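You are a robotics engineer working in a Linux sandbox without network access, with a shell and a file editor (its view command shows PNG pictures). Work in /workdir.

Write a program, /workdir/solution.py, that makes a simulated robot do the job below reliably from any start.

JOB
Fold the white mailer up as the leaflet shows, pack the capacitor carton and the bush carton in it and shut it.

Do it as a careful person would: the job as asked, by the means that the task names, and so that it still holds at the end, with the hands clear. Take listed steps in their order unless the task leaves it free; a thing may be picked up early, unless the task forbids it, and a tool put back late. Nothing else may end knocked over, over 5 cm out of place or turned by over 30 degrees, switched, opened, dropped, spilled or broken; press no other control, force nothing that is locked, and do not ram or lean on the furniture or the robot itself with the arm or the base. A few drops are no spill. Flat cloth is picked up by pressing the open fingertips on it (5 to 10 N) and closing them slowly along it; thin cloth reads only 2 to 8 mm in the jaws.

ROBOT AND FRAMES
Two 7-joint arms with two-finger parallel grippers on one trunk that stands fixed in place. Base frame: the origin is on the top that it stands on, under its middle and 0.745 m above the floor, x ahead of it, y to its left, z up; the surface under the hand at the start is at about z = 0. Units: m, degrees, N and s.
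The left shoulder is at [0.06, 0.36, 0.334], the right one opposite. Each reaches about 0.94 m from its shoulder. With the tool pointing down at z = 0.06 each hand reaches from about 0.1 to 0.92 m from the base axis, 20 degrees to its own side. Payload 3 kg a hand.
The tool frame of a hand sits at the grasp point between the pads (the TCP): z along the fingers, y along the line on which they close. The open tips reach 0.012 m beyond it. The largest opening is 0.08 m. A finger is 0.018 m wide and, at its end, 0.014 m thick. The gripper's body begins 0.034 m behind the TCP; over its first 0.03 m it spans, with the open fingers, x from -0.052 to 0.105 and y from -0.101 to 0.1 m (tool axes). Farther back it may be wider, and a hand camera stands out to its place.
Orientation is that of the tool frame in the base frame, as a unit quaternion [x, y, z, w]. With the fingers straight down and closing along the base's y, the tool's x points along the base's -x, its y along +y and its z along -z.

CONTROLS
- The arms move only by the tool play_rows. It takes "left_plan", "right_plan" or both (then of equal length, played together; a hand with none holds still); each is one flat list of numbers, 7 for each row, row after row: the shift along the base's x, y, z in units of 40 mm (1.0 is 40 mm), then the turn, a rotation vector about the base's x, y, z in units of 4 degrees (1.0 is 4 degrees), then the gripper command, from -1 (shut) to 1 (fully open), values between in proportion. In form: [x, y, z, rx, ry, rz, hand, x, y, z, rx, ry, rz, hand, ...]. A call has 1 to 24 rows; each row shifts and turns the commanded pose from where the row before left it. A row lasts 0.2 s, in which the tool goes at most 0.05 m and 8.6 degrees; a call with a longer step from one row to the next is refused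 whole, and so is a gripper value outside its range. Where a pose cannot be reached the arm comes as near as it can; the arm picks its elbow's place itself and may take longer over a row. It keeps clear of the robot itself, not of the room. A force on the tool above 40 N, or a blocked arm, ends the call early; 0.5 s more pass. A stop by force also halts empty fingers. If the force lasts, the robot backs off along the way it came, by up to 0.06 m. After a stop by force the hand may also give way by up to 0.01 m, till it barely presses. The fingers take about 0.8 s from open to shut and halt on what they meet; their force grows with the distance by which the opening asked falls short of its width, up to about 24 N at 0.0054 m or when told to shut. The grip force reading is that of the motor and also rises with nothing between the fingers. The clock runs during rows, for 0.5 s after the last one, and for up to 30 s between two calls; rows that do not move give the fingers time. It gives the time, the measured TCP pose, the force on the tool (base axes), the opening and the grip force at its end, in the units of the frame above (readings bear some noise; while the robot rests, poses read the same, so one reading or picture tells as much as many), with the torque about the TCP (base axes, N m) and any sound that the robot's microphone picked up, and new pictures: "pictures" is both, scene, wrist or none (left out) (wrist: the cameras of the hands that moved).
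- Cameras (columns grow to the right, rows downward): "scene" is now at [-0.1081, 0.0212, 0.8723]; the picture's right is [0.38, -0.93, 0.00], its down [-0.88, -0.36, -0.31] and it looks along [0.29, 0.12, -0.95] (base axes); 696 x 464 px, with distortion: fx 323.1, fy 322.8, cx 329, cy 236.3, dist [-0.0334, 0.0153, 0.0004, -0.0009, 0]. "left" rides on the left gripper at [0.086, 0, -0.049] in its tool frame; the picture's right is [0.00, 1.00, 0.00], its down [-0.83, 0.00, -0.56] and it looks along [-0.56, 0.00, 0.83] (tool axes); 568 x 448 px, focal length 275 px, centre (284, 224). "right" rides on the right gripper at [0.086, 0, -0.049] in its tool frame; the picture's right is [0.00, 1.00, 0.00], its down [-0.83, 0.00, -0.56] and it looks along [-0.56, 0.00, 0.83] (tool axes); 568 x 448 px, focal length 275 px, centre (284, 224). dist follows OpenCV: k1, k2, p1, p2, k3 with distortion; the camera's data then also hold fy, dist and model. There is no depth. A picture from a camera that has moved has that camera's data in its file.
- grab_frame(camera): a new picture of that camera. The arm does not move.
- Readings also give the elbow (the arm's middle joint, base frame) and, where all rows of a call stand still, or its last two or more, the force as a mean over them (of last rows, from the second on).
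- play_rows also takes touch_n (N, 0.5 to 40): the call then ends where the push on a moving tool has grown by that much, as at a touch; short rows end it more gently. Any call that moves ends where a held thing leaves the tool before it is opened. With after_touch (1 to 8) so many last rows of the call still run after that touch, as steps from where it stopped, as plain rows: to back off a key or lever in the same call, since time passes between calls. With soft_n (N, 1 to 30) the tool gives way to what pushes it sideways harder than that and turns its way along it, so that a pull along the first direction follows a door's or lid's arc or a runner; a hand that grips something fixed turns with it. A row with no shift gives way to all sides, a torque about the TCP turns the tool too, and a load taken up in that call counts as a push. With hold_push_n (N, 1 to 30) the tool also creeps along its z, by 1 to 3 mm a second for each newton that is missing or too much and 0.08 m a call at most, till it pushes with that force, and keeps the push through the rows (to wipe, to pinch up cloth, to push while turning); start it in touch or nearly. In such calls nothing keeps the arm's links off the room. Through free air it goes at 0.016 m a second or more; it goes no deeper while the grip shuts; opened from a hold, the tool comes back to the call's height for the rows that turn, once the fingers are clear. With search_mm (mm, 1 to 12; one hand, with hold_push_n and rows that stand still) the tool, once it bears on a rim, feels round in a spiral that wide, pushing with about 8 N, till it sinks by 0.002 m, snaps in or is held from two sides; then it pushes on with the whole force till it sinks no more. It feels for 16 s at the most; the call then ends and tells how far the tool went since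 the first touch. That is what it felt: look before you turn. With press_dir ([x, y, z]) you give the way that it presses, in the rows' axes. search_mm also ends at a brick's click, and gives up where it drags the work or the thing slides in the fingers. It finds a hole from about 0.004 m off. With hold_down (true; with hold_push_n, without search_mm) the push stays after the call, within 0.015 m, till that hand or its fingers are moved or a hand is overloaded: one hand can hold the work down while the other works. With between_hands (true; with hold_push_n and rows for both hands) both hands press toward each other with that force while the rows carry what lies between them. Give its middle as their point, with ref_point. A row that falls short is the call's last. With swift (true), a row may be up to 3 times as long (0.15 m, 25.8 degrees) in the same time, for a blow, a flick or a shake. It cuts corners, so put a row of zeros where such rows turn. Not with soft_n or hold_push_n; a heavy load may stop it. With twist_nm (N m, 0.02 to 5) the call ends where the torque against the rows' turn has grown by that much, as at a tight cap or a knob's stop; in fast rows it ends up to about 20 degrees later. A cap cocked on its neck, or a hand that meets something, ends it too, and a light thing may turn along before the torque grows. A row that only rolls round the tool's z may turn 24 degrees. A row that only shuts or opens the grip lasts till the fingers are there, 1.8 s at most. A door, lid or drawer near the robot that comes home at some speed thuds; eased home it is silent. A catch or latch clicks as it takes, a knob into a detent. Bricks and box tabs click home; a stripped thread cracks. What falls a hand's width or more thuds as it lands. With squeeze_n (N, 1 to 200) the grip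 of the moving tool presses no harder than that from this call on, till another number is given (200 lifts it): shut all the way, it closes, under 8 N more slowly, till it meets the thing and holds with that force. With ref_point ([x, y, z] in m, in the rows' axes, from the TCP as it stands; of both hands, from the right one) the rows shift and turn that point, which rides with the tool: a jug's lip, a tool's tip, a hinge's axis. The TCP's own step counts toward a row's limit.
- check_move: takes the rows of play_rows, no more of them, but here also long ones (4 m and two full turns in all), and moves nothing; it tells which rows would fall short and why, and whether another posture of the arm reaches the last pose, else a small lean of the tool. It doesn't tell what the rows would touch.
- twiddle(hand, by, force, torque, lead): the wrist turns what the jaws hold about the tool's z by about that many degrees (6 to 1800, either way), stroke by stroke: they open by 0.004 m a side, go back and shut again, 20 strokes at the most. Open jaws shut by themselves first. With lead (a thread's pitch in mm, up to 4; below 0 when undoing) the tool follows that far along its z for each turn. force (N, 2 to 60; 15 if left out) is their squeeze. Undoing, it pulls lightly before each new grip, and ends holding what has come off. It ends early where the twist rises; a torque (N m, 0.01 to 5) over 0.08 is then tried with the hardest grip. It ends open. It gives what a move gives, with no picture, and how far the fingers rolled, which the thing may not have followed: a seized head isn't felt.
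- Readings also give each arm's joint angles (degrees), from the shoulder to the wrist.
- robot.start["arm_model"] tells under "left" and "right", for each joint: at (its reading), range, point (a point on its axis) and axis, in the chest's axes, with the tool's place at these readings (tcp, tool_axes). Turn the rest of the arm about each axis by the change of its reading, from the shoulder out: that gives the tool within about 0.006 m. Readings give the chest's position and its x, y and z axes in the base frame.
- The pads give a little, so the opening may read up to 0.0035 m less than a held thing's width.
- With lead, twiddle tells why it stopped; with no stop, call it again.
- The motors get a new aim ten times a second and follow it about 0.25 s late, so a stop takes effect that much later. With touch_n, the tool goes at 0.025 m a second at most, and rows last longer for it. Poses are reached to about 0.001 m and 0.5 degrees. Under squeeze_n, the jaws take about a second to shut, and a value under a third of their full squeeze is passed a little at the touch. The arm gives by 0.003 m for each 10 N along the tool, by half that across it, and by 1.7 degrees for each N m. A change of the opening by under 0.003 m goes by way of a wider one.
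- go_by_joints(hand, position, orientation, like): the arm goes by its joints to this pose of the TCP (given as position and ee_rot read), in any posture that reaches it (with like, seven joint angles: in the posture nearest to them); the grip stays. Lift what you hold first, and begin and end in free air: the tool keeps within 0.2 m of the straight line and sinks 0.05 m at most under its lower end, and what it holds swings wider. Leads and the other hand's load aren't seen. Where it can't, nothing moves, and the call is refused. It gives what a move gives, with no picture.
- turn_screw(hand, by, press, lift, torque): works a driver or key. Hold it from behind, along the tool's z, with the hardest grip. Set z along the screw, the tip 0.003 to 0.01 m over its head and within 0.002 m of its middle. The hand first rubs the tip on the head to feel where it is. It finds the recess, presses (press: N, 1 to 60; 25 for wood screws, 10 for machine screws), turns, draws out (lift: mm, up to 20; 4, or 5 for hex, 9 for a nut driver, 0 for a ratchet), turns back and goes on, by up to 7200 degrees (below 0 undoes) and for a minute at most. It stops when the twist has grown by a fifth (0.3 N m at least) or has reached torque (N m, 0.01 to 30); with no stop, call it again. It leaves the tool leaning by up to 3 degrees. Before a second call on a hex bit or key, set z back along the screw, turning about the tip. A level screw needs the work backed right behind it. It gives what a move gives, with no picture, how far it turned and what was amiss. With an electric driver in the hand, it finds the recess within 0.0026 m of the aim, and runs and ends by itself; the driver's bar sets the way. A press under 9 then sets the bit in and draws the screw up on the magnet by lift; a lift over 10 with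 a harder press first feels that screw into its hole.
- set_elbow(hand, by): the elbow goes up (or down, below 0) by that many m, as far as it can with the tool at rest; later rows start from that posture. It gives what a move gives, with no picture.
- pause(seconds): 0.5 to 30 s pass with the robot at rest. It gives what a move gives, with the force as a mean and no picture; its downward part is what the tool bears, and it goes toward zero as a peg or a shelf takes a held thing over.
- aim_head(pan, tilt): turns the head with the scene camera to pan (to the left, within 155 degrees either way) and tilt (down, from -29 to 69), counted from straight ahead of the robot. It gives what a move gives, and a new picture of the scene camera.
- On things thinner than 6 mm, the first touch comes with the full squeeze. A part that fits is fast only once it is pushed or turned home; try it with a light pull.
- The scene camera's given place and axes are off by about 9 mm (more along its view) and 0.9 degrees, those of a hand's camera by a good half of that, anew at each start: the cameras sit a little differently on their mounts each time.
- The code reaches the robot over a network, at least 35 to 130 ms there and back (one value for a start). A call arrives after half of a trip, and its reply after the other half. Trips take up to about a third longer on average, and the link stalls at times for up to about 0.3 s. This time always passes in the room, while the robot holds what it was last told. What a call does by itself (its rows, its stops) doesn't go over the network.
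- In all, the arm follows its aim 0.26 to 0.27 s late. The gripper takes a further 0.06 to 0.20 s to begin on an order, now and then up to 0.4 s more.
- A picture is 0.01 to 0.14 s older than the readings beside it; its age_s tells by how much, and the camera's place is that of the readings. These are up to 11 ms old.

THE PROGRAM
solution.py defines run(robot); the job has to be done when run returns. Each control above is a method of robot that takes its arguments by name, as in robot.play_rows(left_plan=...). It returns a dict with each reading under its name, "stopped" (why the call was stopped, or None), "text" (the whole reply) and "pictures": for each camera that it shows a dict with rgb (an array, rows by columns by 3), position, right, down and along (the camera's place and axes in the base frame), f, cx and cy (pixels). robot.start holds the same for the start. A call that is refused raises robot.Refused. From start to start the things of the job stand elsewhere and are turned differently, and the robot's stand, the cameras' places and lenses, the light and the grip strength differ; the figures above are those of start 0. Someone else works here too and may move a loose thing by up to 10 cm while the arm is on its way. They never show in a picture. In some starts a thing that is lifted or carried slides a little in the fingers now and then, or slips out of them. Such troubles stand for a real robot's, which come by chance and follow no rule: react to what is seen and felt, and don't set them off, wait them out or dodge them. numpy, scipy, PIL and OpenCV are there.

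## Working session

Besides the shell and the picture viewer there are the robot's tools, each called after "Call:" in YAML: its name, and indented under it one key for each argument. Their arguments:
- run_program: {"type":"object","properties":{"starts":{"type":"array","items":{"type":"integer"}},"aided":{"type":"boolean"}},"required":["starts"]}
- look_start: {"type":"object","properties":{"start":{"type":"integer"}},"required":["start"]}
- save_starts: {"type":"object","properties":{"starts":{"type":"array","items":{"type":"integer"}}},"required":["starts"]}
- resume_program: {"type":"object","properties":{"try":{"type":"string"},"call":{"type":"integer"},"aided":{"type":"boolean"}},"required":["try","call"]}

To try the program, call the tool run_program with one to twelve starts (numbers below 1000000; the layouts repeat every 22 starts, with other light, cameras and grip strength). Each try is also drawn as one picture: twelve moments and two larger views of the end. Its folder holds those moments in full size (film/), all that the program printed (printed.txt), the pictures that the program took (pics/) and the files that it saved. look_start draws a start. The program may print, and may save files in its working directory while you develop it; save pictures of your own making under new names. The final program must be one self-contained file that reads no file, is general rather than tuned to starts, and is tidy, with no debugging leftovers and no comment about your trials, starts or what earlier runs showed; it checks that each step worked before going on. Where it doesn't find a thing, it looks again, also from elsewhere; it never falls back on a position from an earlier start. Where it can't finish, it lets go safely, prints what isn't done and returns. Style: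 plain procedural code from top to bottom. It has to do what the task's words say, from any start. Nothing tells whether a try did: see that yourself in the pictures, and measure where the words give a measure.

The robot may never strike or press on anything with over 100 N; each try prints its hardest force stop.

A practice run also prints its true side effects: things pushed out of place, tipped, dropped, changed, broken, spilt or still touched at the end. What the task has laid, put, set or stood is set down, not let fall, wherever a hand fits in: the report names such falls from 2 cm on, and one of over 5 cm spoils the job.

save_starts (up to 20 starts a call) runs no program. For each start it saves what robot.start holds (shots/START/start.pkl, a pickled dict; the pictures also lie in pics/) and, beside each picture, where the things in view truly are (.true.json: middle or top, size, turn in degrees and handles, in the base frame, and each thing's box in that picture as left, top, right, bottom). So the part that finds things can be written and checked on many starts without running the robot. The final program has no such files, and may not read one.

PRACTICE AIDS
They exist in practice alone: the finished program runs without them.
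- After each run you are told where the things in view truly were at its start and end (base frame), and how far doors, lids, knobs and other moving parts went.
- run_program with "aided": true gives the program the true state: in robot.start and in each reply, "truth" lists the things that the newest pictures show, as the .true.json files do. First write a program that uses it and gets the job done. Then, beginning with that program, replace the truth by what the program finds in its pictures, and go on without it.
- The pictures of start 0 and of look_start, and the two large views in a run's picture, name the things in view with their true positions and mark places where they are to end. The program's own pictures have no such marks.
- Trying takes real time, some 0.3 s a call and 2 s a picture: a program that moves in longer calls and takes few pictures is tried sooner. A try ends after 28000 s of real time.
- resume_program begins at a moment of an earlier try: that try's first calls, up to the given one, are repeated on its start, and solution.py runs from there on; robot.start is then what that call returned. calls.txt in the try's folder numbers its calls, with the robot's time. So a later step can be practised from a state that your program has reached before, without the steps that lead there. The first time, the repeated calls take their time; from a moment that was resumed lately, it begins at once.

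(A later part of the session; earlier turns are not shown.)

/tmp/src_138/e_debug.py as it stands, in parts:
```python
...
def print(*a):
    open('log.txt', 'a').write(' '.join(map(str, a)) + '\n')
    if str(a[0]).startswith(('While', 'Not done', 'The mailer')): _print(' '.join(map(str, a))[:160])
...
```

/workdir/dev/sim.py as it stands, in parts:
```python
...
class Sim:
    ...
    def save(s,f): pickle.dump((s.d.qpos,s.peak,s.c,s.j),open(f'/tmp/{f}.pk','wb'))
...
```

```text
truly, parts that move: white mailer left front ear turns from 90 (shut) to 0 (open) degrees: -0 at the start, -0 to 157.6 on the way, 89.4 at the end; white mailer left outer wall turns from 90 (shut) to 0 (open) degrees: -0 at the start, -0 to 90.5 on the way, 89.5 at the end; white mailer left wall top turns from 90 (shut) to 0 (open) degrees: 0 at the start, -0.8 to 90.3 on the way, 86.8 at the end; white mailer left inner wall turns from 90 (shut) to 0 (open) degrees: 0 at the start, 0 to 127.9 on the way, 92.5 at the end; white mailer front wall turns from 90 (shut) to 0 (open) degrees: 0 at the start, 0 to 124.2 on the way, 83.5 at the end; white mailer right front ear turns from 90 (shut) to 0 (open) degrees: -0 at the start, -0 to 157.4 on the way, 89.4 at the end; white mailer left back ear turns from 90 (shut) to 0 (open) degrees: 0 at the start, -0.1 to 153.9 on the way, 89.5 at the end; white mailer back wall turns from 90 (shut) to 0 (open) degrees: -0 at the start, -0 to 132.6 on the way, 91.3 at the end
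The mailer is folded, packed and shut.

start 87: the program ran to its end; ended at 1222 s after 719 calls; force stops 0; side effects: none; picture: runs/140_start87/film.png
truly, at the start (base frame, m): white mailer middle [0.212, -0.083, 0.002], turned 146.0 degrees; capacitor carton middle [0.123, 0.206, 0.009], turned -121.0 degrees; white mailer inside top [0.21, -0.086, 0.003], turned 146.0 degrees; bush carton middle [0.025, 0.169, 0.009], turned 49.0 degrees; mailer leaflet middle [0.537, -0.132, 0.133], turned -100.0 degrees; yellow t-shirt middle [0.311, 0.308, 0.032], its own corners (two of the hem, then the upper outer ends) [[0.29, 0.365, 0.001], [0.337, 0.315, 0.001], [0.301, 0.202, 0.004], [0.275, 0.28, 0.001]], the middle of its top edge [0.278, 0.293, 0.059], 18% lying open; green shorts middle [0.601, 0.264, 0.031], its own corners (two of the hem, then the upper outer ends) [[0.638, 0.233, 0.001], [0.675, 0.33, 0.002], [0.484, 0.33, 0.002], [0.559, 0.211, 0.002]], the middle of its top edge [0.5, 0.178, 0.001], 22% lying open; white mailer left inner wall middle [0.365, -0.185, 0.002], turned to 0.0 degrees (shut 90.0, open 0.0); white mailer left front ear middle [0.347, -0.076, 0.002], turned to -0.0 degrees (shut 90.0, open 0.0); white mailer left wall top middle [0.338, -0.167, 0.002], turned to 0.0 degrees (shut 90.0, open 0.0); white mailer left outer wall middle [0.31, -0.149, 0.002], turned to -0.0 degrees (shut 90.0, open 0.0); white mailer front wall middle [0.258, -0.015, 0.002], turned to 0.0 degrees (shut 90.0, open 0.0); white mailer right front ear middle [0.168, 0.044, 0.002], turned to -0.0 degrees (shut 90.0, open 0.0); white mailer left back ear middle [0.257, -0.21, 0.002], turned to 0.0 degrees (shut 90.0, open 0.0);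 switch base leaflet middle [0.579, 0.662, 0.468], turned -90.0 degrees
truly, at the end (base frame, m): white mailer middle [0.116, 0.007, 0.002], turned 100.0 degrees; capacitor carton middle [0.13, -0.024, 0.012], turned 10.0 degrees; white mailer inside top [0.112, 0.006, 0.003], turned 100.0 degrees; bush carton middle [0.12, 0.038, 0.012], turned -170.0 degrees; white mailer left wall top middle [0.131, -0.077, 0.061], turned to 81.7 degrees (shut 90.0, open 0.0); white mailer left front ear middle [0.163, -0.071, 0.032], turned to 89.4 degrees (shut 90.0, open 0.0); white mailer left lid wing middle [0.128, -0.066, 0.038], turned to 99.2 degrees (shut 90.0, open 0.0); white mailer left inner wall middle [0.13, -0.074, 0.033], turned to 97.5 degrees (shut 90.0, open 0.0); white mailer left outer wall middle [0.131, -0.081, 0.031], turned to 89.6 degrees (shut 90.0, open 0.0); white mailer lid middle [0.115, 0.007, 0.059], turned to 89.9 degrees (shut 90.0, open 0.0); white mailer tuck flap middle [0.165, 0.016, 0.032], turned to 89.3 degrees (shut 90.0, open 0.0); white mailer front wall middle [0.171, 0.017, 0.031], turned to 83.5 degrees (shut 90.0, open 0.0); white mailer left back ear middle [0.102, -0.082, 0.029], turned to 89.5 degrees (shut 90.0, open 0.0); white mailer back wall middle [0.065, -0.003, 0.031], turned to 91.3 degrees (shut 90.0, open 0.0); white mailer right wall top middle [0.1, 0.09, 0.061], turned to 83.4 degrees (shut 90.0, open 0.0); white mailer right lid wing middle [0.102, 0.079, 0.038], turned to 99.3 degrees (shut 90.0, open 0.0)
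truly, parts that move: white mailer left inner wall turns from 90 (shut) to 0 (open) degrees: 0 at the start, 0 to 127.8 on the way, 97.5 at the end; white mailer left front ear turns from 90 (shut) to 0 (open) degrees: -0 at the start, -0 to 158 on the way, 89.4 at the end; white mailer left wall top turns from 90 (shut) to 0 (open) degrees: 0 at the start, -0.5 to 85.4 on the way, 81.7 at the end; white mailer left outer wall turns from 90 (shut) to 0 (open) degrees: -0 at the start, -0 to 90.7 on the way, 89.6 at the end; white mailer front wall turns from 90 (shut) to 0 (open) degrees: 0 at the start, 0 to 124.5 on the way, 83.5 at the end; white mailer right front ear turns from 90 (shut) to 0 (open) degrees: -0 at the start, -0 to 157.8 on the way, 89.4 at the end; white mailer left back ear turns from 90 (shut) to 0 (open) degrees: 0 at the start, 0 to 153.7 on the way, 89.5 at the end; white mailer left lid wing turns from 90 (shut) to 0 (open) degrees: 0 at the start, -7.4 to 172 on the way, 99.2 at the end
The mailer is folded, packed and shut.

start 89: the program ran to its end; ended at 1118 s after 658 calls; force stops 0; side effects: none; picture: runs/140_start89/film.png
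truly, at the start (base frame, m): white mailer middle [0.283, -0.33, 0.002], turned 123.0 degrees; capacitor carton middle [0.134, -0.583, 0.009], turned -54.0 degrees; white mailer inside top [0.28, -0.332, 0.003], turned 123.0 degrees; bush carton middle [0.171, -0.707, 0.009], turned 13.0 degrees; yellow t-shirt middle [0.039, -0.758, 0.032], its own corners (two of the hem, then the upper outer ends) [[0.06, -0.815, 0.001], [0.013, -0.765, 0.001], [0.049, -0.652, 0.004], [0.075, -0.73, 0.001]], the middle of its top edge [0.072, -0.743, 0.059], 18% lying open; white mailer right front ear middle [0.293, -0.195, 0.002], turned to -0.0 degrees (shut 90.0, open 0.0); white mailer front wall middle [0.352, -0.286, 0.002], turned to 0.0 degrees (shut 90.0, open 0.0); green shorts middle [-0.251, -0.714, 0.031], its own corners (two of the hem, then the upper outer ends) [[-0.288, -0.683, 0.001], [-0.325, -0.78, 0.002], [-0.134, -0.78, 0.002], [-0.209, -0.661, 0.002]], the middle of its top edge [-0.15, -0.628, 0.001], 22% lying open; white mailer left lid wing middle [0.199, -0.5, 0.002], turned to 0.0 degrees (shut 90.0, open 0.0); white mailer tuck flap middle [0.082, -0.459, 0.002], turned to -0.0 degrees (shut 90.0, open 0.0); patterned pencil case middle [0.796, 0.167, -0.017], turned -90.0 degrees; white mailer left front ear middle [0.409, -0.377, 0.002], turned to -0.0 degrees (shut 90.0, open 0.0); white mailer right outer wall middle [0.22, -0.23, 0.002], turned to -0.0 degrees (shut 90.0, open 0.0); white mailer right wall top middle [0.202, -0.203, 0.002], turned to 0.0 degrees (shut 90.0, open 0.0)
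truly, at the end (base frame, m): white mailer middle [0.116, 0.005, 0.002], turned 101.0 degrees; capacitor carton middle [0.126, -0.027, 0.012], turned -169.0 degrees; white mailer inside top [0.113, 0.005, 0.003], turned 101.0 degrees; bush carton middle [0.118, 0.035, 0.012], turned -170.0 degrees; white mailer left wall top middle [0.133, -0.078, 0.061], turned to 85.0 degrees (shut 90.0, open 0.0); white mailer left front ear middle [0.165, -0.071, 0.032], turned to 89.4 degrees (shut 90.0, open 0.0); white mailer left lid wing middle [0.13, -0.067, 0.038], turned to 99.1 degrees (shut 90.0, open 0.0); white mailer left inner wall middle [0.133, -0.074, 0.032], turned to 94.3 degrees (shut 90.0, open 0.0); white mailer left outer wall middle [0.134, -0.081, 0.031], turned to 89.5 degrees (shut 90.0, open 0.0); white mailer lid middle [0.115, 0.005, 0.059], turned to 91.2 degrees (shut 90.0, open 0.0); white mailer front wall middle [0.171, 0.017, 0.031], turned to 83.9 degrees (shut 90.0, open 0.0); white mailer tuck flap middle [0.165, 0.015, 0.032], turned to 87.9 degrees (shut 90.0, open 0.0); white mailer left back ear middle [0.105, -0.084, 0.03], turned to 89.5 degrees (shut 90.0, open 0.0); white mailer back wall middle [0.065, -0.005, 0.031], turned to 90.2 degrees (shut 90.0, open 0.0); white mailer right wall top middle [0.099, 0.089, 0.061], turned to 84.1 degrees (shut 90.0, open 0.0); white mailer right lid wing middle [0.1, 0.077, 0.038], turned to 99.2 degrees (shut 90.0, open 0.0)
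truly, parts that move: white mailer right front ear turns from 90 (shut) to 0 (open) degrees: -0 at the start, -0 to 157 on the way, 89.4 at the end; white mailer front wall turns from 90 (shut) to 0 (open) degrees: 0 at the start, 0 to 125.5 on the way, 83.9 at the end; white mailer left lid wing turns from 90 (shut) to 0 (open) degrees: 0 at the start, -8.6 to 172 on the way, 99.1 at the end; white mailer tuck flap turns from 90 (shut) to 0 (open) degrees: -0 at the start, -0.5 to 109.7 on the way, 87.9 at the end; white mailer left front ear turns from 90 (shut) to 0 (open) degrees: -0 at the start, -0.7 to 155.4 on the way, 89.4 at the end; white mailer right outer wall turns from 90 (shut) to 0 (open) degrees: -0 at the start, -0 to 90.5 on the way, 89.5 at the end; white mailer right wall top turns from 90 (shut) to 0 (open) degrees: 0 at the start, -2.2 to 86 on the way, 84.1 at the end; white mailer left back ear turns from 90 (shut) to 0 (open) degrees: 0 at the start, -0.1 to 155.5 on the way, 89.5 at the end
The mailer is folded, packed and shut.

start 90: the program ran to its end; ended at 1095 s after 675 calls; force stops 0; side effects: none; picture: runs/140_start90/film.png
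truly, at the start (base frame, m): white mailer middle [0.25, -0.258, 0.002], turned 125.0 degrees; capacitor carton middle [0.358, -0.537, 0.009], turned 131.0 degrees; white mailer inside top [0.247, -0.26, 0.003], turned 125.0 degrees; bush carton middle [0.259, -0.539, 0.009], turned -61.0 degrees; yellow t-shirt middle [0.039, -0.658, 0.032], its own corners (two of the hem, then the upper outer ends) [[0.06, -0.715, 0.001], [0.013, -0.665, 0.001], [0.049, -0.552, 0.004], [0.075, -0.63, 0.001]], the middle of its top edge [0.072, -0.643, 0.059], 18% lying open; white mailer front wall middle [0.317, -0.211, 0.002], turned to 0.0 degrees (shut 90.0, open 0.0); switch base leaflet middle [-0.229, -1.012, 0.468], turned 90.0 degrees; green shorts middle [-0.251, -0.614, 0.031], its own corners (two of the hem, then the upper outer ends) [[-0.288, -0.583, 0.001], [-0.325, -0.68, 0.002], [-0.134, -0.68, 0.002], [-0.209, -0.561, 0.002]], the middle of its top edge [-0.15, -0.528, 0.001], 22% lying open; white mailer right front ear middle [0.255, -0.123, 0.002], turned to -0.0 degrees (shut 90.0, open 0.0); white mailer left front ear middle [0.378, -0.301, 0.002], turned to -0.0 degrees (shut 90.0, open 0.0); white mailer left lid wing middle [0.172, -0.431, 0.002], turned to 0.0 degrees (shut 90.0, open 0.0)
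truly, at the end (base frame, m): white mailer middle [0.115, 0.005, 0.002], turned 100.0 degrees; capacitor carton middle [0.13, -0.024, 0.012], turned -170.0 degrees; white mailer inside top [0.111, 0.004, 0.003], turned 100.0 degrees; bush carton middle [0.118, 0.032, 0.012], turned 10.0 degrees; white mailer left wall top middle [0.13, -0.079, 0.061], turned to 84.7 degrees (shut 90.0, open 0.0); white mailer left front ear middle [0.162, -0.073, 0.032], turned to 89.4 degrees (shut 90.0, open 0.0); white mailer left lid wing middle [0.128, -0.068, 0.038], turned to 99.0 degrees (shut 90.0, open 0.0); white mailer left inner wall middle [0.129, -0.075, 0.032], turned to 94.6 degrees (shut 90.0, open 0.0); white mailer left outer wall middle [0.131, -0.082, 0.031], turned to 89.5 degrees (shut 90.0, open 0.0); white mailer tuck flap middle [0.164, 0.014, 0.032], turned to 89.2 degrees (shut 90.0, open 0.0); white mailer front wall middle [0.17, 0.015, 0.031], turned to 83.8 degrees (shut 90.0, open 0.0); white mailer lid middle [0.115, 0.005, 0.059], turned to 90.0 degrees (shut 90.0, open 0.0); white mailer left back ear middle [0.102, -0.084, 0.029], turned to 89.5 degrees (shut 90.0, open 0.0); white mailer back wall middle [0.064, -0.004, 0.031], turned to 91.3 degrees (shut 90.0, open 0.0); white mailer right wall top middle [0.1, 0.089, 0.061], turned to 77.8 degrees (shut 90.0, open 0.0); white mailer right lid wing middle [0.101, 0.077, 0.038], turned to 99.1 degrees (shut 90.0, open 0.0)
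truly, parts that move: white mailer front wall turns from 90 (shut) to 0 (open) degrees: 0 at the start, 0 to 126 on the way, 83.8 at the end; white mailer right front ear turns from 90 (shut) to 0 (open) degrees: -0 at the start, -0 to 153.5 on the way, 89.4 at the end; white mailer left front ear turns from 90 (shut) to 0 (open) degrees: -0 at the start, -0.1 to 155.8 on the way, 89.4 at the end; white mailer left lid wing turns from 90 (shut) to 0 (open) degrees: 0 at the start, -7.4 to 172 on the way, 99 at the end; white mailer left inner wall turns from 90 (shut) to 0 (open) degrees: 0 at the start, 0 to 126.8 on the way, 94.6 at the end; white mailer left back ear turns from 90 (shut) to 0 (open) degrees: 0 at the start, 0 to 155 on the way, 89.5 at the end; white mailer left wall top turns from 90 (shut) to 0 (open) degrees: 0 at the start, -1.9 to 88.1 on the way, 84.7 at the end; white mailer left outer wall turns from 90 (shut) to 0 (open) degrees: -0 at the start, -0 to 90.5 on the way, 89.5 at the end
While packing the capacitor carton: stopped (right hand): the held thing left the tool; the commanded pose is now the measured one
The mailer is folded, packed and shut.

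start 91: the program ran to its end; ended at 1193 s after 724 calls; force stops 0; side effects: none; picture: runs/140_start91/film.png
truly, at the start (base frame, m): white mailer middle [0.186, -0.077, 0.002], turned 162.0 degrees; capacitor carton middle [0.096, 0.127, 0.009], turned 58.0 degrees; white mailer inside top [0.185, -0.08, 0.003], turned 162.0 degrees; bush carton middle [0.183, 0.126, 0.009], turned 136.0 degrees; green shorts middle [0.601, 0.264, 0.031], its own corners (two of the hem, then the upper outer ends) [[0.638, 0.233, 0.001], [0.675, 0.33, 0.002], [0.484, 0.33, 0.002], [0.559, 0.211, 0.002]], the middle of its top edge [0.5, 0.178, 0.001], 22% lying open; mailer leaflet middle [0.519, -0.118, 0.133], turned -93.0 degrees; yellow t-shirt middle [0.311, 0.308, 0.032], its own corners (two of the hem, then the upper outer ends) [[0.29, 0.365, 0.001], [0.337, 0.315, 0.001], [0.301, 0.202, 0.004], [0.275, 0.28, 0.001]], the middle of its top edge [0.278, 0.293, 0.059], 18% lying open; white mailer left inner wall middle [0.361, -0.132, 0.002], turned to 0.0 degrees (shut 90.0, open 0.0); white mailer left wall top middle [0.33, -0.122, 0.002], turned to 0.0 degrees (shut 90.0, open 0.0); white mailer left front ear middle [0.314, -0.032, 0.002], turned to -0.0 degrees (shut 90.0, open 0.0); white mailer left outer wall middle [0.299, -0.112, 0.002], turned to -0.0 degrees (shut 90.0, open 0.0)
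truly, at the end (base frame, m): white mailer middle [0.115, 0.005, 0.002], turned 101.0 degrees; capacitor carton middle [0.132, -0.027, 0.012], turned -169.0 degrees; white mailer inside top [0.111, 0.004, 0.003], turned 101.0 degrees; bush carton middle [0.119, 0.034, 0.012], turned -169.0 degrees; white mailer left wall top middle [0.131, -0.079, 0.061], turned to 86.2 degrees (shut 90.0, open 0.0); white mailer left front ear middle [0.163, -0.073, 0.032], turned to 89.4 degrees (shut 90.0, open 0.0); white mailer left lid wing middle [0.128, -0.068, 0.037], turned to 99.0 degrees (shut 90.0, open 0.0); white mailer left inner wall middle [0.131, -0.075, 0.032], turned to 93.1 degrees (shut 90.0, open 0.0); white mailer left outer wall middle [0.132, -0.082, 0.031], turned to 89.5 degrees (shut 90.0, open 0.0); white mailer lid middle [0.115, 0.005, 0.059], turned to 90.9 degrees (shut 90.0, open 0.0); white mailer front wall middle [0.17, 0.015, 0.031], turned to 83.9 degrees (shut 90.0, open 0.0); white mailer tuck flap middle [0.164, 0.014, 0.031], turned to 88.4 degrees (shut 90.0, open 0.0); white mailer back wall middle [0.064, -0.005, 0.031], turned to 91.1 degrees (shut 90.0, open 0.0); white mailer right wall top middle [0.099, 0.088, 0.061], turned to 81.7 degrees (shut 90.0, open 0.0); white mailer right lid wing middle [0.1, 0.077, 0.037], turned to 99.2 degrees (shut 90.0, open 0.0); white mailer right front ear middle [0.131, 0.095, 0.032], turned to 89.4 degrees (shut 90.0, open 0.0)
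truly, parts that move: white mailer left inner wall turns from 90 (shut) to 0 (open) degrees: 0 at the start, 0 to 130 on the way, 93.1 at the end; white mailer left wall top turns from 90 (shut) to 0 (open) degrees: 0 at the start, -2.1 to 89.9 on the way, 86.2 at the end; white mailer left front ear turns from 90 (shut) to 0 (open) degrees: -0 at the start, -0.9 to 159.1 on the way, 89.4 at the end; white mailer left outer wall turns from 90 (shut) to 0 (open) degrees: -0 at the start, -0 to 90.7 on the way, 89.5 at the end; white mailer left lid wing turns from 90 (shut) to 0 (open) degrees: 0 at the start, -6.5 to 172 on the way, 99 at the end; white mailer front wall turns from 90 (shut) to 0 (open) degrees: 0 at the start, 0 to 125.2 on the way, 83.9 at the end; white mailer right front ear turns from 90 (shut) to 0 (open) degrees: -0 at the start, -0 to 157.7 on the way, 89.4 at the end; white mailer right outer wall turns from 90 (shut) to 0 (open) degrees: -0 at the start, -0 to 90.5 on the way, 89.5 at the end
While clearing the table: the bush carton is not in the jaws
The mailer is folded, packed and shut.

start 92: the program ran to its end; ended at 1222 s after 835 calls; force stops 0; side effects: none; picture: runs/140_start92/film.png
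truly, at the start (base frame, m): white mailer middle [0.132, -0.086, 0.002], turned -89.0 degrees; capacitor carton middle [0.167, 0.244, 0.009], turned -69.0 degrees; white mailer inside top [0.136, -0.086, 0.003], turned -89.0 degrees; bush carton middle [0.21, 0.151, 0.009], turned -71.0 degrees; yellow t-shirt middle [0.311, 0.308, 0.032], its own corners (two of the hem, then the upper outer ends) [[0.29, 0.365, 0.001], [0.337, 0.315, 0.001], [0.301, 0.202, 0.004], [0.275, 0.28, 0.001]], the middle of its top edge [0.278, 0.293, 0.059], 18% lying open; mailer leaflet middle [0.519, -0.132, 0.133], turned -108.0 degrees; green shorts middle [0.601, 0.265, 0.031], its own corners (two of the hem, then the upper outer ends) [[0.638, 0.234, 0.001], [0.675, 0.331, 0.002], [0.484, 0.33, 0.002], [0.559, 0.211, 0.002]], the middle of its top edge [0.5, 0.178, 0.001], 22% lying open; white mailer left lid wing middle [0.292, 0.016, 0.002], turned to 0.0 degrees (shut 90.0, open 0.0); white mailer left back ear middle [0.21, 0.023, 0.002], turned to 0.0 degrees (shut 90.0, open 0.0); white mailer tuck flap middle [0.371, -0.081, 0.002], turned to -0.0 degrees (shut 90.0, open 0.0); white mailer left inner wall middle [0.127, 0.097, 0.002], turned to 0.0 degrees (shut 90.0, open 0.0); switch base leaflet middle [0.578, 0.662, 0.468], turned -90.0 degrees; white mailer left wall top middle [0.128, 0.064, 0.002], turned to 0.0 degrees (shut 90.0, open 0.0)
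truly, at the end (base frame, m): white mailer middle [0.116, 0.007, 0.002], turned 100.0 degrees; capacitor carton middle [0.127, -0.025, 0.012], turned 11.0 degrees; white mailer inside top [0.112, 0.006, 0.003], turned 100.0 degrees; bush carton middle [0.117, 0.036, 0.012], turned 10.0 degrees; white mailer left wall top middle [0.131, -0.077, 0.061], turned to 86.0 degrees (shut 90.0, open 0.0); white mailer left front ear middle [0.163, -0.071, 0.032], turned to 89.4 degrees (shut 90.0, open 0.0); white mailer left lid wing middle [0.128, -0.065, 0.037], turned to 99.1 degrees (shut 90.0, open 0.0); white mailer left inner wall middle [0.13, -0.073, 0.032], turned to 93.3 degrees (shut 90.0, open 0.0); white mailer left outer wall middle [0.131, -0.08, 0.031], turned to 89.5 degrees (shut 90.0, open 0.0); white mailer front wall middle [0.171, 0.017, 0.031], turned to 83.7 degrees (shut 90.0, open 0.0); white mailer lid middle [0.116, 0.007, 0.058], turned to 91.3 degrees (shut 90.0, open 0.0); white mailer tuck flap middle [0.165, 0.016, 0.03], turned to 88.1 degrees (shut 90.0, open 0.0); white mailer back wall middle [0.065, -0.002, 0.031], turned to 91.3 degrees (shut 90.0, open 0.0); white mailer right wall top middle [0.101, 0.091, 0.061], turned to 77.5 degrees (shut 90.0, open 0.0); white mailer right lid wing middle [0.102, 0.079, 0.037], turned to 99.1 degrees (shut 90.0, open 0.0); white mailer right front ear middle [0.133, 0.097, 0.032], turned to 89.4 degrees (shut 90.0, open 0.0)
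truly, parts that move: white mailer left lid wing turns from 90 (shut) to 0 (open) degrees: 0 at the start, -8.1 to 172 on the way, 99.1 at the end; white mailer left back ear turns from 90 (shut) to 0 (open) degrees: 0 at the start, -0.1 to 155.4 on the way, 89.5 at the end; white mailer tuck flap turns from 90 (shut) to 0 (open) degrees: -0 at the start, -0.2 to 111.2 on the way, 88.1 at the end; white mailer left inner wall turns from 90 (shut) to 0 (open) degrees: 0 at the start, 0 to 128 on the way, 93.3 at the end; white mailer left wall top turns from 90 (shut) to 0 (open) degrees: 0 at the start, -2.3 to 89.8 on the way, 86 at the end; white mailer right lid wing turns from 90 (shut) to 0 (open) degrees: 0 at the start, -2.8 to 172 on the way, 99.1 at the end; white mailer left outer wall turns from 90 (shut) to 0 (open) degrees: -0 at the start, -0.1 to 90.6 on the way, 89.5 at the end; white mailer lid turns from 90 (shut) to 0 (open) degrees: -0 at the start, -6.4 to 91.3 on the way, 91.3 at the end
The mailer is folded, packed and shut.

start 94: the program ran to its end; ended at 1139 s after 733 calls; force stops 0; side effects: none; picture: runs/140_start94/film.png
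truly, at the start (base frame, m): white mailer middle [0.195, -0.129, 0.002], turned 145.0 degrees; capacitor carton middle [0.13, 0.21, 0.009], turned 10.0 degrees; white mailer inside top [0.193, -0.133, 0.003], turned 145.0 degrees; bush carton middle [0.024, 0.174, 0.009], turned 154.0 degrees; mailer leaflet middle [0.5, -0.177, 0.133], turned -89.0 degrees; green shorts middle [0.601, 0.264, 0.031], its own corners (two of the hem, then the upper outer ends) [[0.638, 0.233, 0.001], [0.675, 0.33, 0.002], [0.484, 0.33, 0.002], [0.559, 0.211, 0.002]], the middle of its top edge [0.5, 0.178, 0.001], 22% lying open; yellow t-shirt middle [0.311, 0.308, 0.032], its own corners (two of the hem, then the upper outer ends) [[0.29, 0.365, 0.001], [0.337, 0.315, 0.001], [0.301, 0.202, 0.004], [0.275, 0.28, 0.001]], the middle of its top edge [0.278, 0.293, 0.059], 18% lying open; white mailer left inner wall middle [0.346, -0.233, 0.002], turned to 0.0 degrees (shut 90.0, open 0.0); white mailer left wall top middle [0.319, -0.215, 0.002], turned to 0.0 degrees (shut 90.0, open 0.0); white mailer left front ear middle [0.33, -0.124, 0.002], turned to -0.0 degrees (shut 90.0, open 0.0); white mailer left outer wall middle [0.292, -0.196, 0.002], turned to -0.0 degrees (shut 90.0, open 0.0); white mailer left back ear middle [0.238, -0.257, 0.002], turned to 0.0 degrees (shut 90.0, open 0.0)
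truly, at the end (base frame, m): white mailer middle [0.116, 0.007, 0.002], turned 101.0 degrees; capacitor carton middle [0.132, -0.029, 0.012], turned 10.0 degrees; white mailer inside top [0.113, 0.006, 0.003], turned 101.0 degrees; bush carton middle [0.118, 0.036, 0.012], turned 12.0 degrees; white mailer left wall top middle [0.132, -0.077, 0.061], turned to 84.7 degrees (shut 90.0, open 0.0); white mailer left front ear middle [0.165, -0.071, 0.032], turned to 89.4 degrees (shut 90.0, open 0.0); white mailer left lid wing middle [0.129, -0.066, 0.039], turned to 98.7 degrees (shut 90.0, open 0.0); white mailer left inner wall middle [0.132, -0.073, 0.032], turned to 94.6 degrees (shut 90.0, open 0.0); white mailer left outer wall middle [0.133, -0.08, 0.031], turned to 89.5 degrees (shut 90.0, open 0.0); white mailer tuck flap middle [0.165, 0.016, 0.033], turned to 88.8 degrees (shut 90.0, open 0.0); white mailer lid middle [0.116, 0.007, 0.06], turned to 90.2 degrees (shut 90.0, open 0.0); white mailer front wall middle [0.171, 0.017, 0.031], turned to 83.8 degrees (shut 90.0, open 0.0); white mailer back wall middle [0.065, -0.003, 0.031], turned to 90.6 degrees (shut 90.0, open 0.0); white mailer right wall top middle [0.1, 0.091, 0.061], turned to 82.3 degrees (shut 90.0, open 0.0); white mailer right lid wing middle [0.102, 0.079, 0.039], turned to 99.0 degrees (shut 90.0, open 0.0); white mailer right front ear middle [0.133, 0.097, 0.032], turned to 89.4 degrees (shut 90.0, open 0.0)
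truly, parts that move: white mailer left inner wall turns from 90 (shut) to 0 (open) degrees: 0 at the start, 0 to 127.2 on the way, 94.6 at the end; white mailer left wall top turns from 90 (shut) to 0 (open) degrees: 0 at the start, -2.1 to 88.2 on the way, 84.7 at the end; white mailer left front ear turns from 90 (shut) to 0 (open) degrees: -0 at the start, -0 to 159.4 on the way, 89.4 at the end; white mailer left outer wall turns from 90 (shut) to 0 (open) degrees: -0 at the start, -0 to 90.5 on the way, 89.5 at the end; white mailer left back ear turns from 90 (shut) to 0 (open) degrees: 0 at the start, -0.1 to 154.3 on the way, 89.5 at the end; white mailer left lid wing turns from 90 (shut) to 0 (open) degrees: 0 at the start, -7.3 to 172 on the way, 98.7 at the end; white mailer front wall turns from 90 (shut) to 0 (open) degrees: 0 at the start, 0 to 126.6 on the way, 83.8 at the end; white mailer right front ear turns from 90 (shut) to 0 (open) degrees: -0 at the start, -0 to 155.8 on the way, 89.4 at the end
The mailer is folded, packed and shut.

start 104: the program ran to its end; ended at 1187 s after 720 calls; force stops 0; side effects: none; picture: runs/140_start104/film.png
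truly, at the start (base frame, m): white mailer middle [0.184, -0.014, 0.002], turned -166.0 degrees; capacitor carton middle [0.056, 0.179, 0.009], turned 145.0 degrees; white mailer inside top [0.185, -0.018, 0.003], turned -166.0 degrees; bush carton middle [0.14, 0.196, 0.009], turned 85.0 degrees; mailer leaflet middle [0.495, -0.129, 0.133], turned -96.0 degrees; white mailer left inner wall middle [0.361, 0.029, 0.002], turned to 0.0 degrees (shut 90.0, open 0.0); white mailer left wall top middle [0.33, 0.021, 0.002], turned to 0.0 degrees (shut 90.0, open 0.0); yellow t-shirt middle [0.311, 0.308, 0.032], its own corners (two of the hem, then the upper outer ends) [[0.29, 0.365, 0.001], [0.337, 0.315, 0.001], [0.301, 0.202, 0.004], [0.275, 0.28, 0.001]], the middle of its top edge [0.278, 0.293, 0.059], 18% lying open; white mailer left outer wall middle [0.298, 0.014, 0.002], turned to -0.0 degrees (shut 90.0, open 0.0); white mailer left back ear middle [0.308, -0.067, 0.002], turned to 0.0 degrees (shut 90.0, open 0.0); green shorts middle [0.601, 0.264, 0.031], its own corners (two of the hem, then the upper outer ends) [[0.638, 0.233, 0.001], [0.675, 0.33, 0.002], [0.484, 0.33, 0.002], [0.559, 0.211, 0.002]], the middle of its top edge [0.5, 0.178, 0.001], 22% lying open; white mailer left front ear middle [0.269, 0.089, 0.002], turned to -0.0 degrees (shut 90.0, open 0.0); switch base leaflet middle [0.579, 0.662, 0.468], turned -90.0 degrees; white mailer left lid wing middle [0.318, -0.149, 0.002], turned to 0.0 degrees (shut 90.0, open 0.0); white mailer back wall middle [0.203, -0.094, 0.002], turned to -0.0 degrees (shut 90.0, open 0.0); white mailer front wall middle [0.164, 0.065, 0.002], turned to 0.0 degrees (shut 90.0, open 0.0)
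truly, at the end (base frame, m): white mailer middle [0.116, 0.007, 0.002], turned 99.0 degrees; capacitor carton middle [0.124, -0.029, 0.012], turned -171.0 degrees; white mailer inside top [0.112, 0.007, 0.003], turned 99.0 degrees; bush carton middle [0.117, 0.035, 0.012], turned -171.0 degrees; white mailer left wall top middle [0.13, -0.077, 0.061], turned to 81.4 degrees (shut 90.0, open 0.0); white mailer left front ear middle [0.162, -0.071, 0.032], turned to 89.4 degrees (shut 90.0, open 0.0); white mailer left lid wing middle [0.127, -0.065, 0.039], turned to 99.0 degrees (shut 90.0, open 0.0); white mailer left inner wall middle [0.129, -0.073, 0.033], turned to 97.8 degrees (shut 90.0, open 0.0); white mailer left outer wall middle [0.13, -0.08, 0.031], turned to 89.6 degrees (shut 90.0, open 0.0); white mailer tuck flap middle [0.166, 0.015, 0.034], turned to 89.6 degrees (shut 90.0, open 0.0); white mailer lid middle [0.116, 0.007, 0.06], turned to 89.4 degrees (shut 90.0, open 0.0); white mailer front wall middle [0.171, 0.016, 0.031], turned to 83.4 degrees (shut 90.0, open 0.0); white mailer left back ear middle [0.101, -0.081, 0.029], turned to 89.5 degrees (shut 90.0, open 0.0); white mailer back wall middle [0.065, -0.001, 0.031], turned to 91.0 degrees (shut 90.0, open 0.0); white mailer right wall top middle [0.102, 0.092, 0.061], turned to 84.6 degrees (shut 90.0, open 0.0); white mailer right lid wing middle [0.104, 0.08, 0.039], turned to 99.2 degrees (shut 90.0, open 0.0)
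truly, parts that move: white mailer left inner wall turns from 90 (shut) to 0 (open) degrees: 0 at the start, 0 to 129.1 on the way, 97.8 at the end; white mailer left wall top turns from 90 (shut) to 0 (open) degrees: 0 at the start, -2.5 to 85 on the way, 81.4 at the end; white mailer left outer wall turns from 90 (shut) to 0 (open) degrees: -0 at the start, -0.4 to 90.4 on the way, 89.6 at the end; white mailer left back ear turns from 90 (shut) to 0 (open) degrees: 0 at the start, 0 to 156.6 on the way, 89.5 at the end; white mailer left front ear turns from 90 (shut) to 0 (open) degrees: -0 at the start, -0 to 152.7 on the way, 89.4 at the end; white mailer left lid wing turns from 90 (shut) to 0 (open) degrees: 0 at the start, -9.8 to 172 on the way, 99 at the end; white mailer back wall turns from 90 (shut) to 0 (open) degrees: -0 at the start, -0.1 to 133 on the way, 91 at the end; white mailer front wall turns from 90 (shut) to 0 (open) degrees: 0 at the start, 0 to 125.1 on the way, 83.4 at the end
The mailer is folded, packed and shut.
```

```bash
cd /workdir && ls runs/140_start62 runs/140_start62/film && python3 - <<'E'
from PIL import Image
im=Image.open('runs/140_start62/film.png'); print(im.size)
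E
for s in 62 63 64 87 89 90 91 92 94 104; do echo "== $s"; cat runs/140_start$s/printed.txt; grep -i -n "leant\|thud\|left the tool\|blocked\|force on" runs/140_start$s/calls.txt | cut -c1-220 | head; done
```

```text
runs/140_start62:
calls.txt
film
film.png
pics
printed.txt
solution.py

runs/140_start62/film:
00_0s.png
01_18s.png
02_64s.png
03_93s.png
04_173s.png
05_244s.png
06_397s.png
07_550s.png
08_679s.png
09_795s.png
10_978s.png
11_1110s.png
(1280, 1000)
== 62
While packing the capacitor carton: the capacitor carton is not in the jaws
The mailer is folded, packed and shut.
== 63
The mailer is folded, packed and shut.
== 64
The mailer is folded, packed and shut.
== 87
The mailer is folded, packed and shut.
== 89
The mailer is folded, packed and shut.
== 90
While packing the capacitor carton: stopped (right hand): the held thing left the tool; the commanded pose is now the measured one
The mailer is folded, packed and shut.
== 91
While clearing the table: the bush carton is not in the jaws
The mailer is folded, packed and shut.
== 92
The mailer is folded, packed and shut.
== 94
The mailer is folded, packed and shut.
== 104
The mailer is folded, packed and shut.
```

View /workdir/runs/140_start90/film.png

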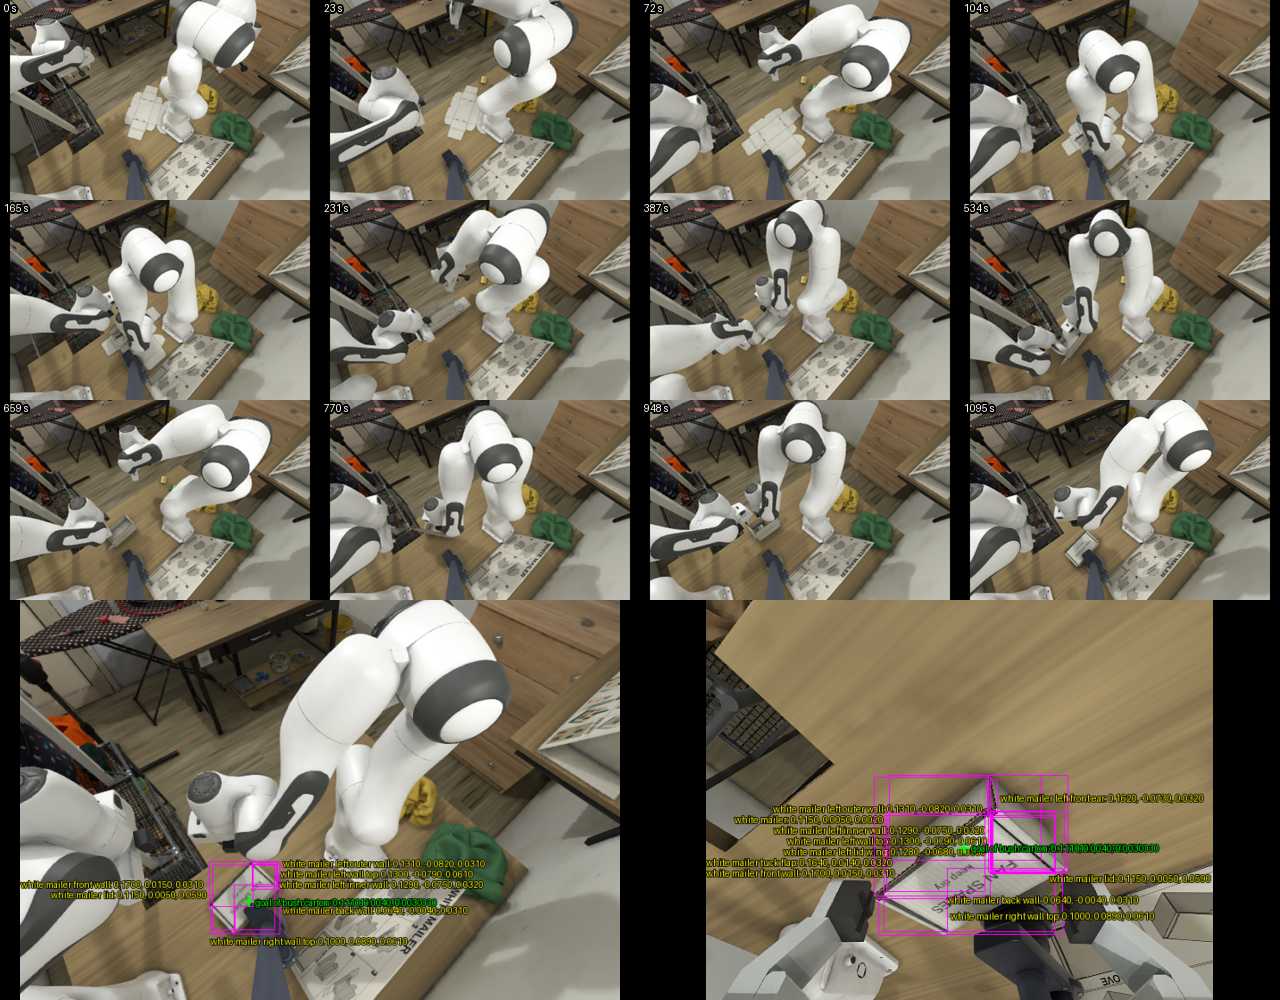

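```bash
cd /workdir && python3 - <<'E'
from PIL import Image, ImageDraw
import glob,re
ss=[62,63,64,87,89,90,91,92,94,104]
W,H=426,336
M=Image.new('RGB',(W*4,H*3))
for i,s in enumerate(ss):
    fs=[f for f in glob.glob(f'runs/140_start{s}/pics/*right*') if not f.endswith('json')]
    fs.sort(key=lambda f:int(re.search(r'pics/(\d+)',f).group(1)))
    im=Image.open(fs[-1]).convert('RGB').resize((W,H))
    ImageDraw.Draw(im).text((5,5),f'{s} {fs[-1].split("/")[-1]}',fill=(255,0,0))
    M.paste(im,((i%4)*W,(i//4)*H))
M.save('/tmp/ends140.png')
E
cmp solution.py runs/140_start62/solution.py && echo same; head -3 runs/140_start62/calls.txt | cut -c1-250; grep -il "leant" runs/140_start*/calls.txt; sed -n 1,40p solution.py
```

```text
same
1 1.0 s pause
2 2.2 s go_by_joints
3 3.7 s go_by_joints
"""Fold the flat mailer, pack the two cartons in it and shut it.

Lengths are in mm and angles in degrees.
A hand's pose is [x, y, z, heading, lean_x, lean_y, gap]: the point between the fingertips'
ends, the side that the camera is on, the way that the wrist leans, and the jaws' opening.
The mailer's frame lies under the middle of its floor, with x toward the front wall.
A side is 1 for the mailer's left and -1 for its right; the hand of that side does the work
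on it while the other hand holds the front wall.
"""
from contextlib import suppress
from functools import partial
from itertools import product
from types import SimpleNamespace

import cv2
import numpy as np
from scipy.spatial.transform import Rotation

HAND = {1: 'left', -1: 'right'}
SIDE = {'left': 1, 'right': -1}
SHOULDER = {'left': np.array([60., 360.]), 'right': np.array([60., -360.])}
PARK = {'left': [235, 115, 330, 75, 0, 0, 80], 'right': [285, -600, 330, -135, 11, 11, 80]}
WATCH = {'left': [255, 45, 230, 75, 0, 0, 80], 'right': [335, -150, 220, -55, 0, 0, 80]}
ASIDE = [395, -310, 230, -120, 0, 0, 80]    # the right hand, between those two
ALOFT = [500, -440, 450, -135, 0, 0, 80]    # the right hand, with its arm well off the table
LOOKOUT = [360, -100, 330, 80, 0, 0, 80]    # the left hand, over the middle of the table
ATTEMPTS = 8    # at a step of the job
TRIES = 4       # at a part of a step
TIP = 12.3      # from the TCP to the fingertips' ends
FINGER = 14     # thickness of a fingertip
CARTONS = {'capacitor carton': (62, 40, 18), 'bush carton': (55, 36, 17)}

# robot, its last reading, each hand's commanded pose, and what is known of the things
now = SimpleNamespace()


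class Trouble(Exception):
    """A step did not go as planned."""
```

View /tmp/ends140.png

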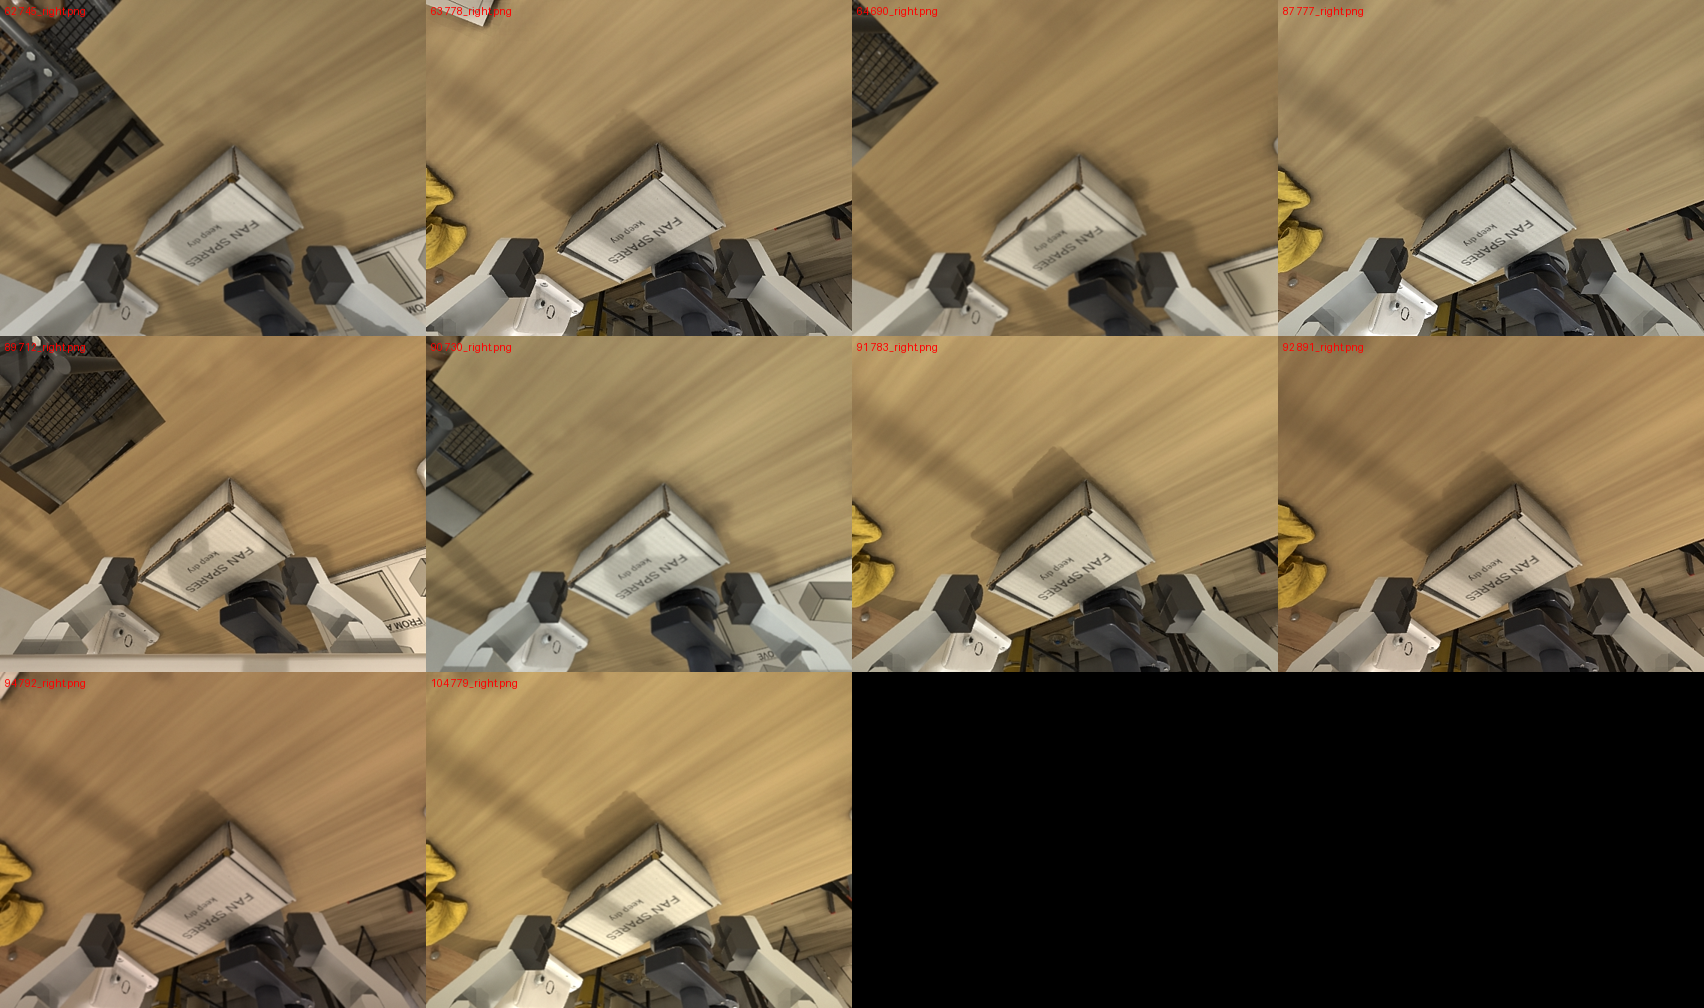

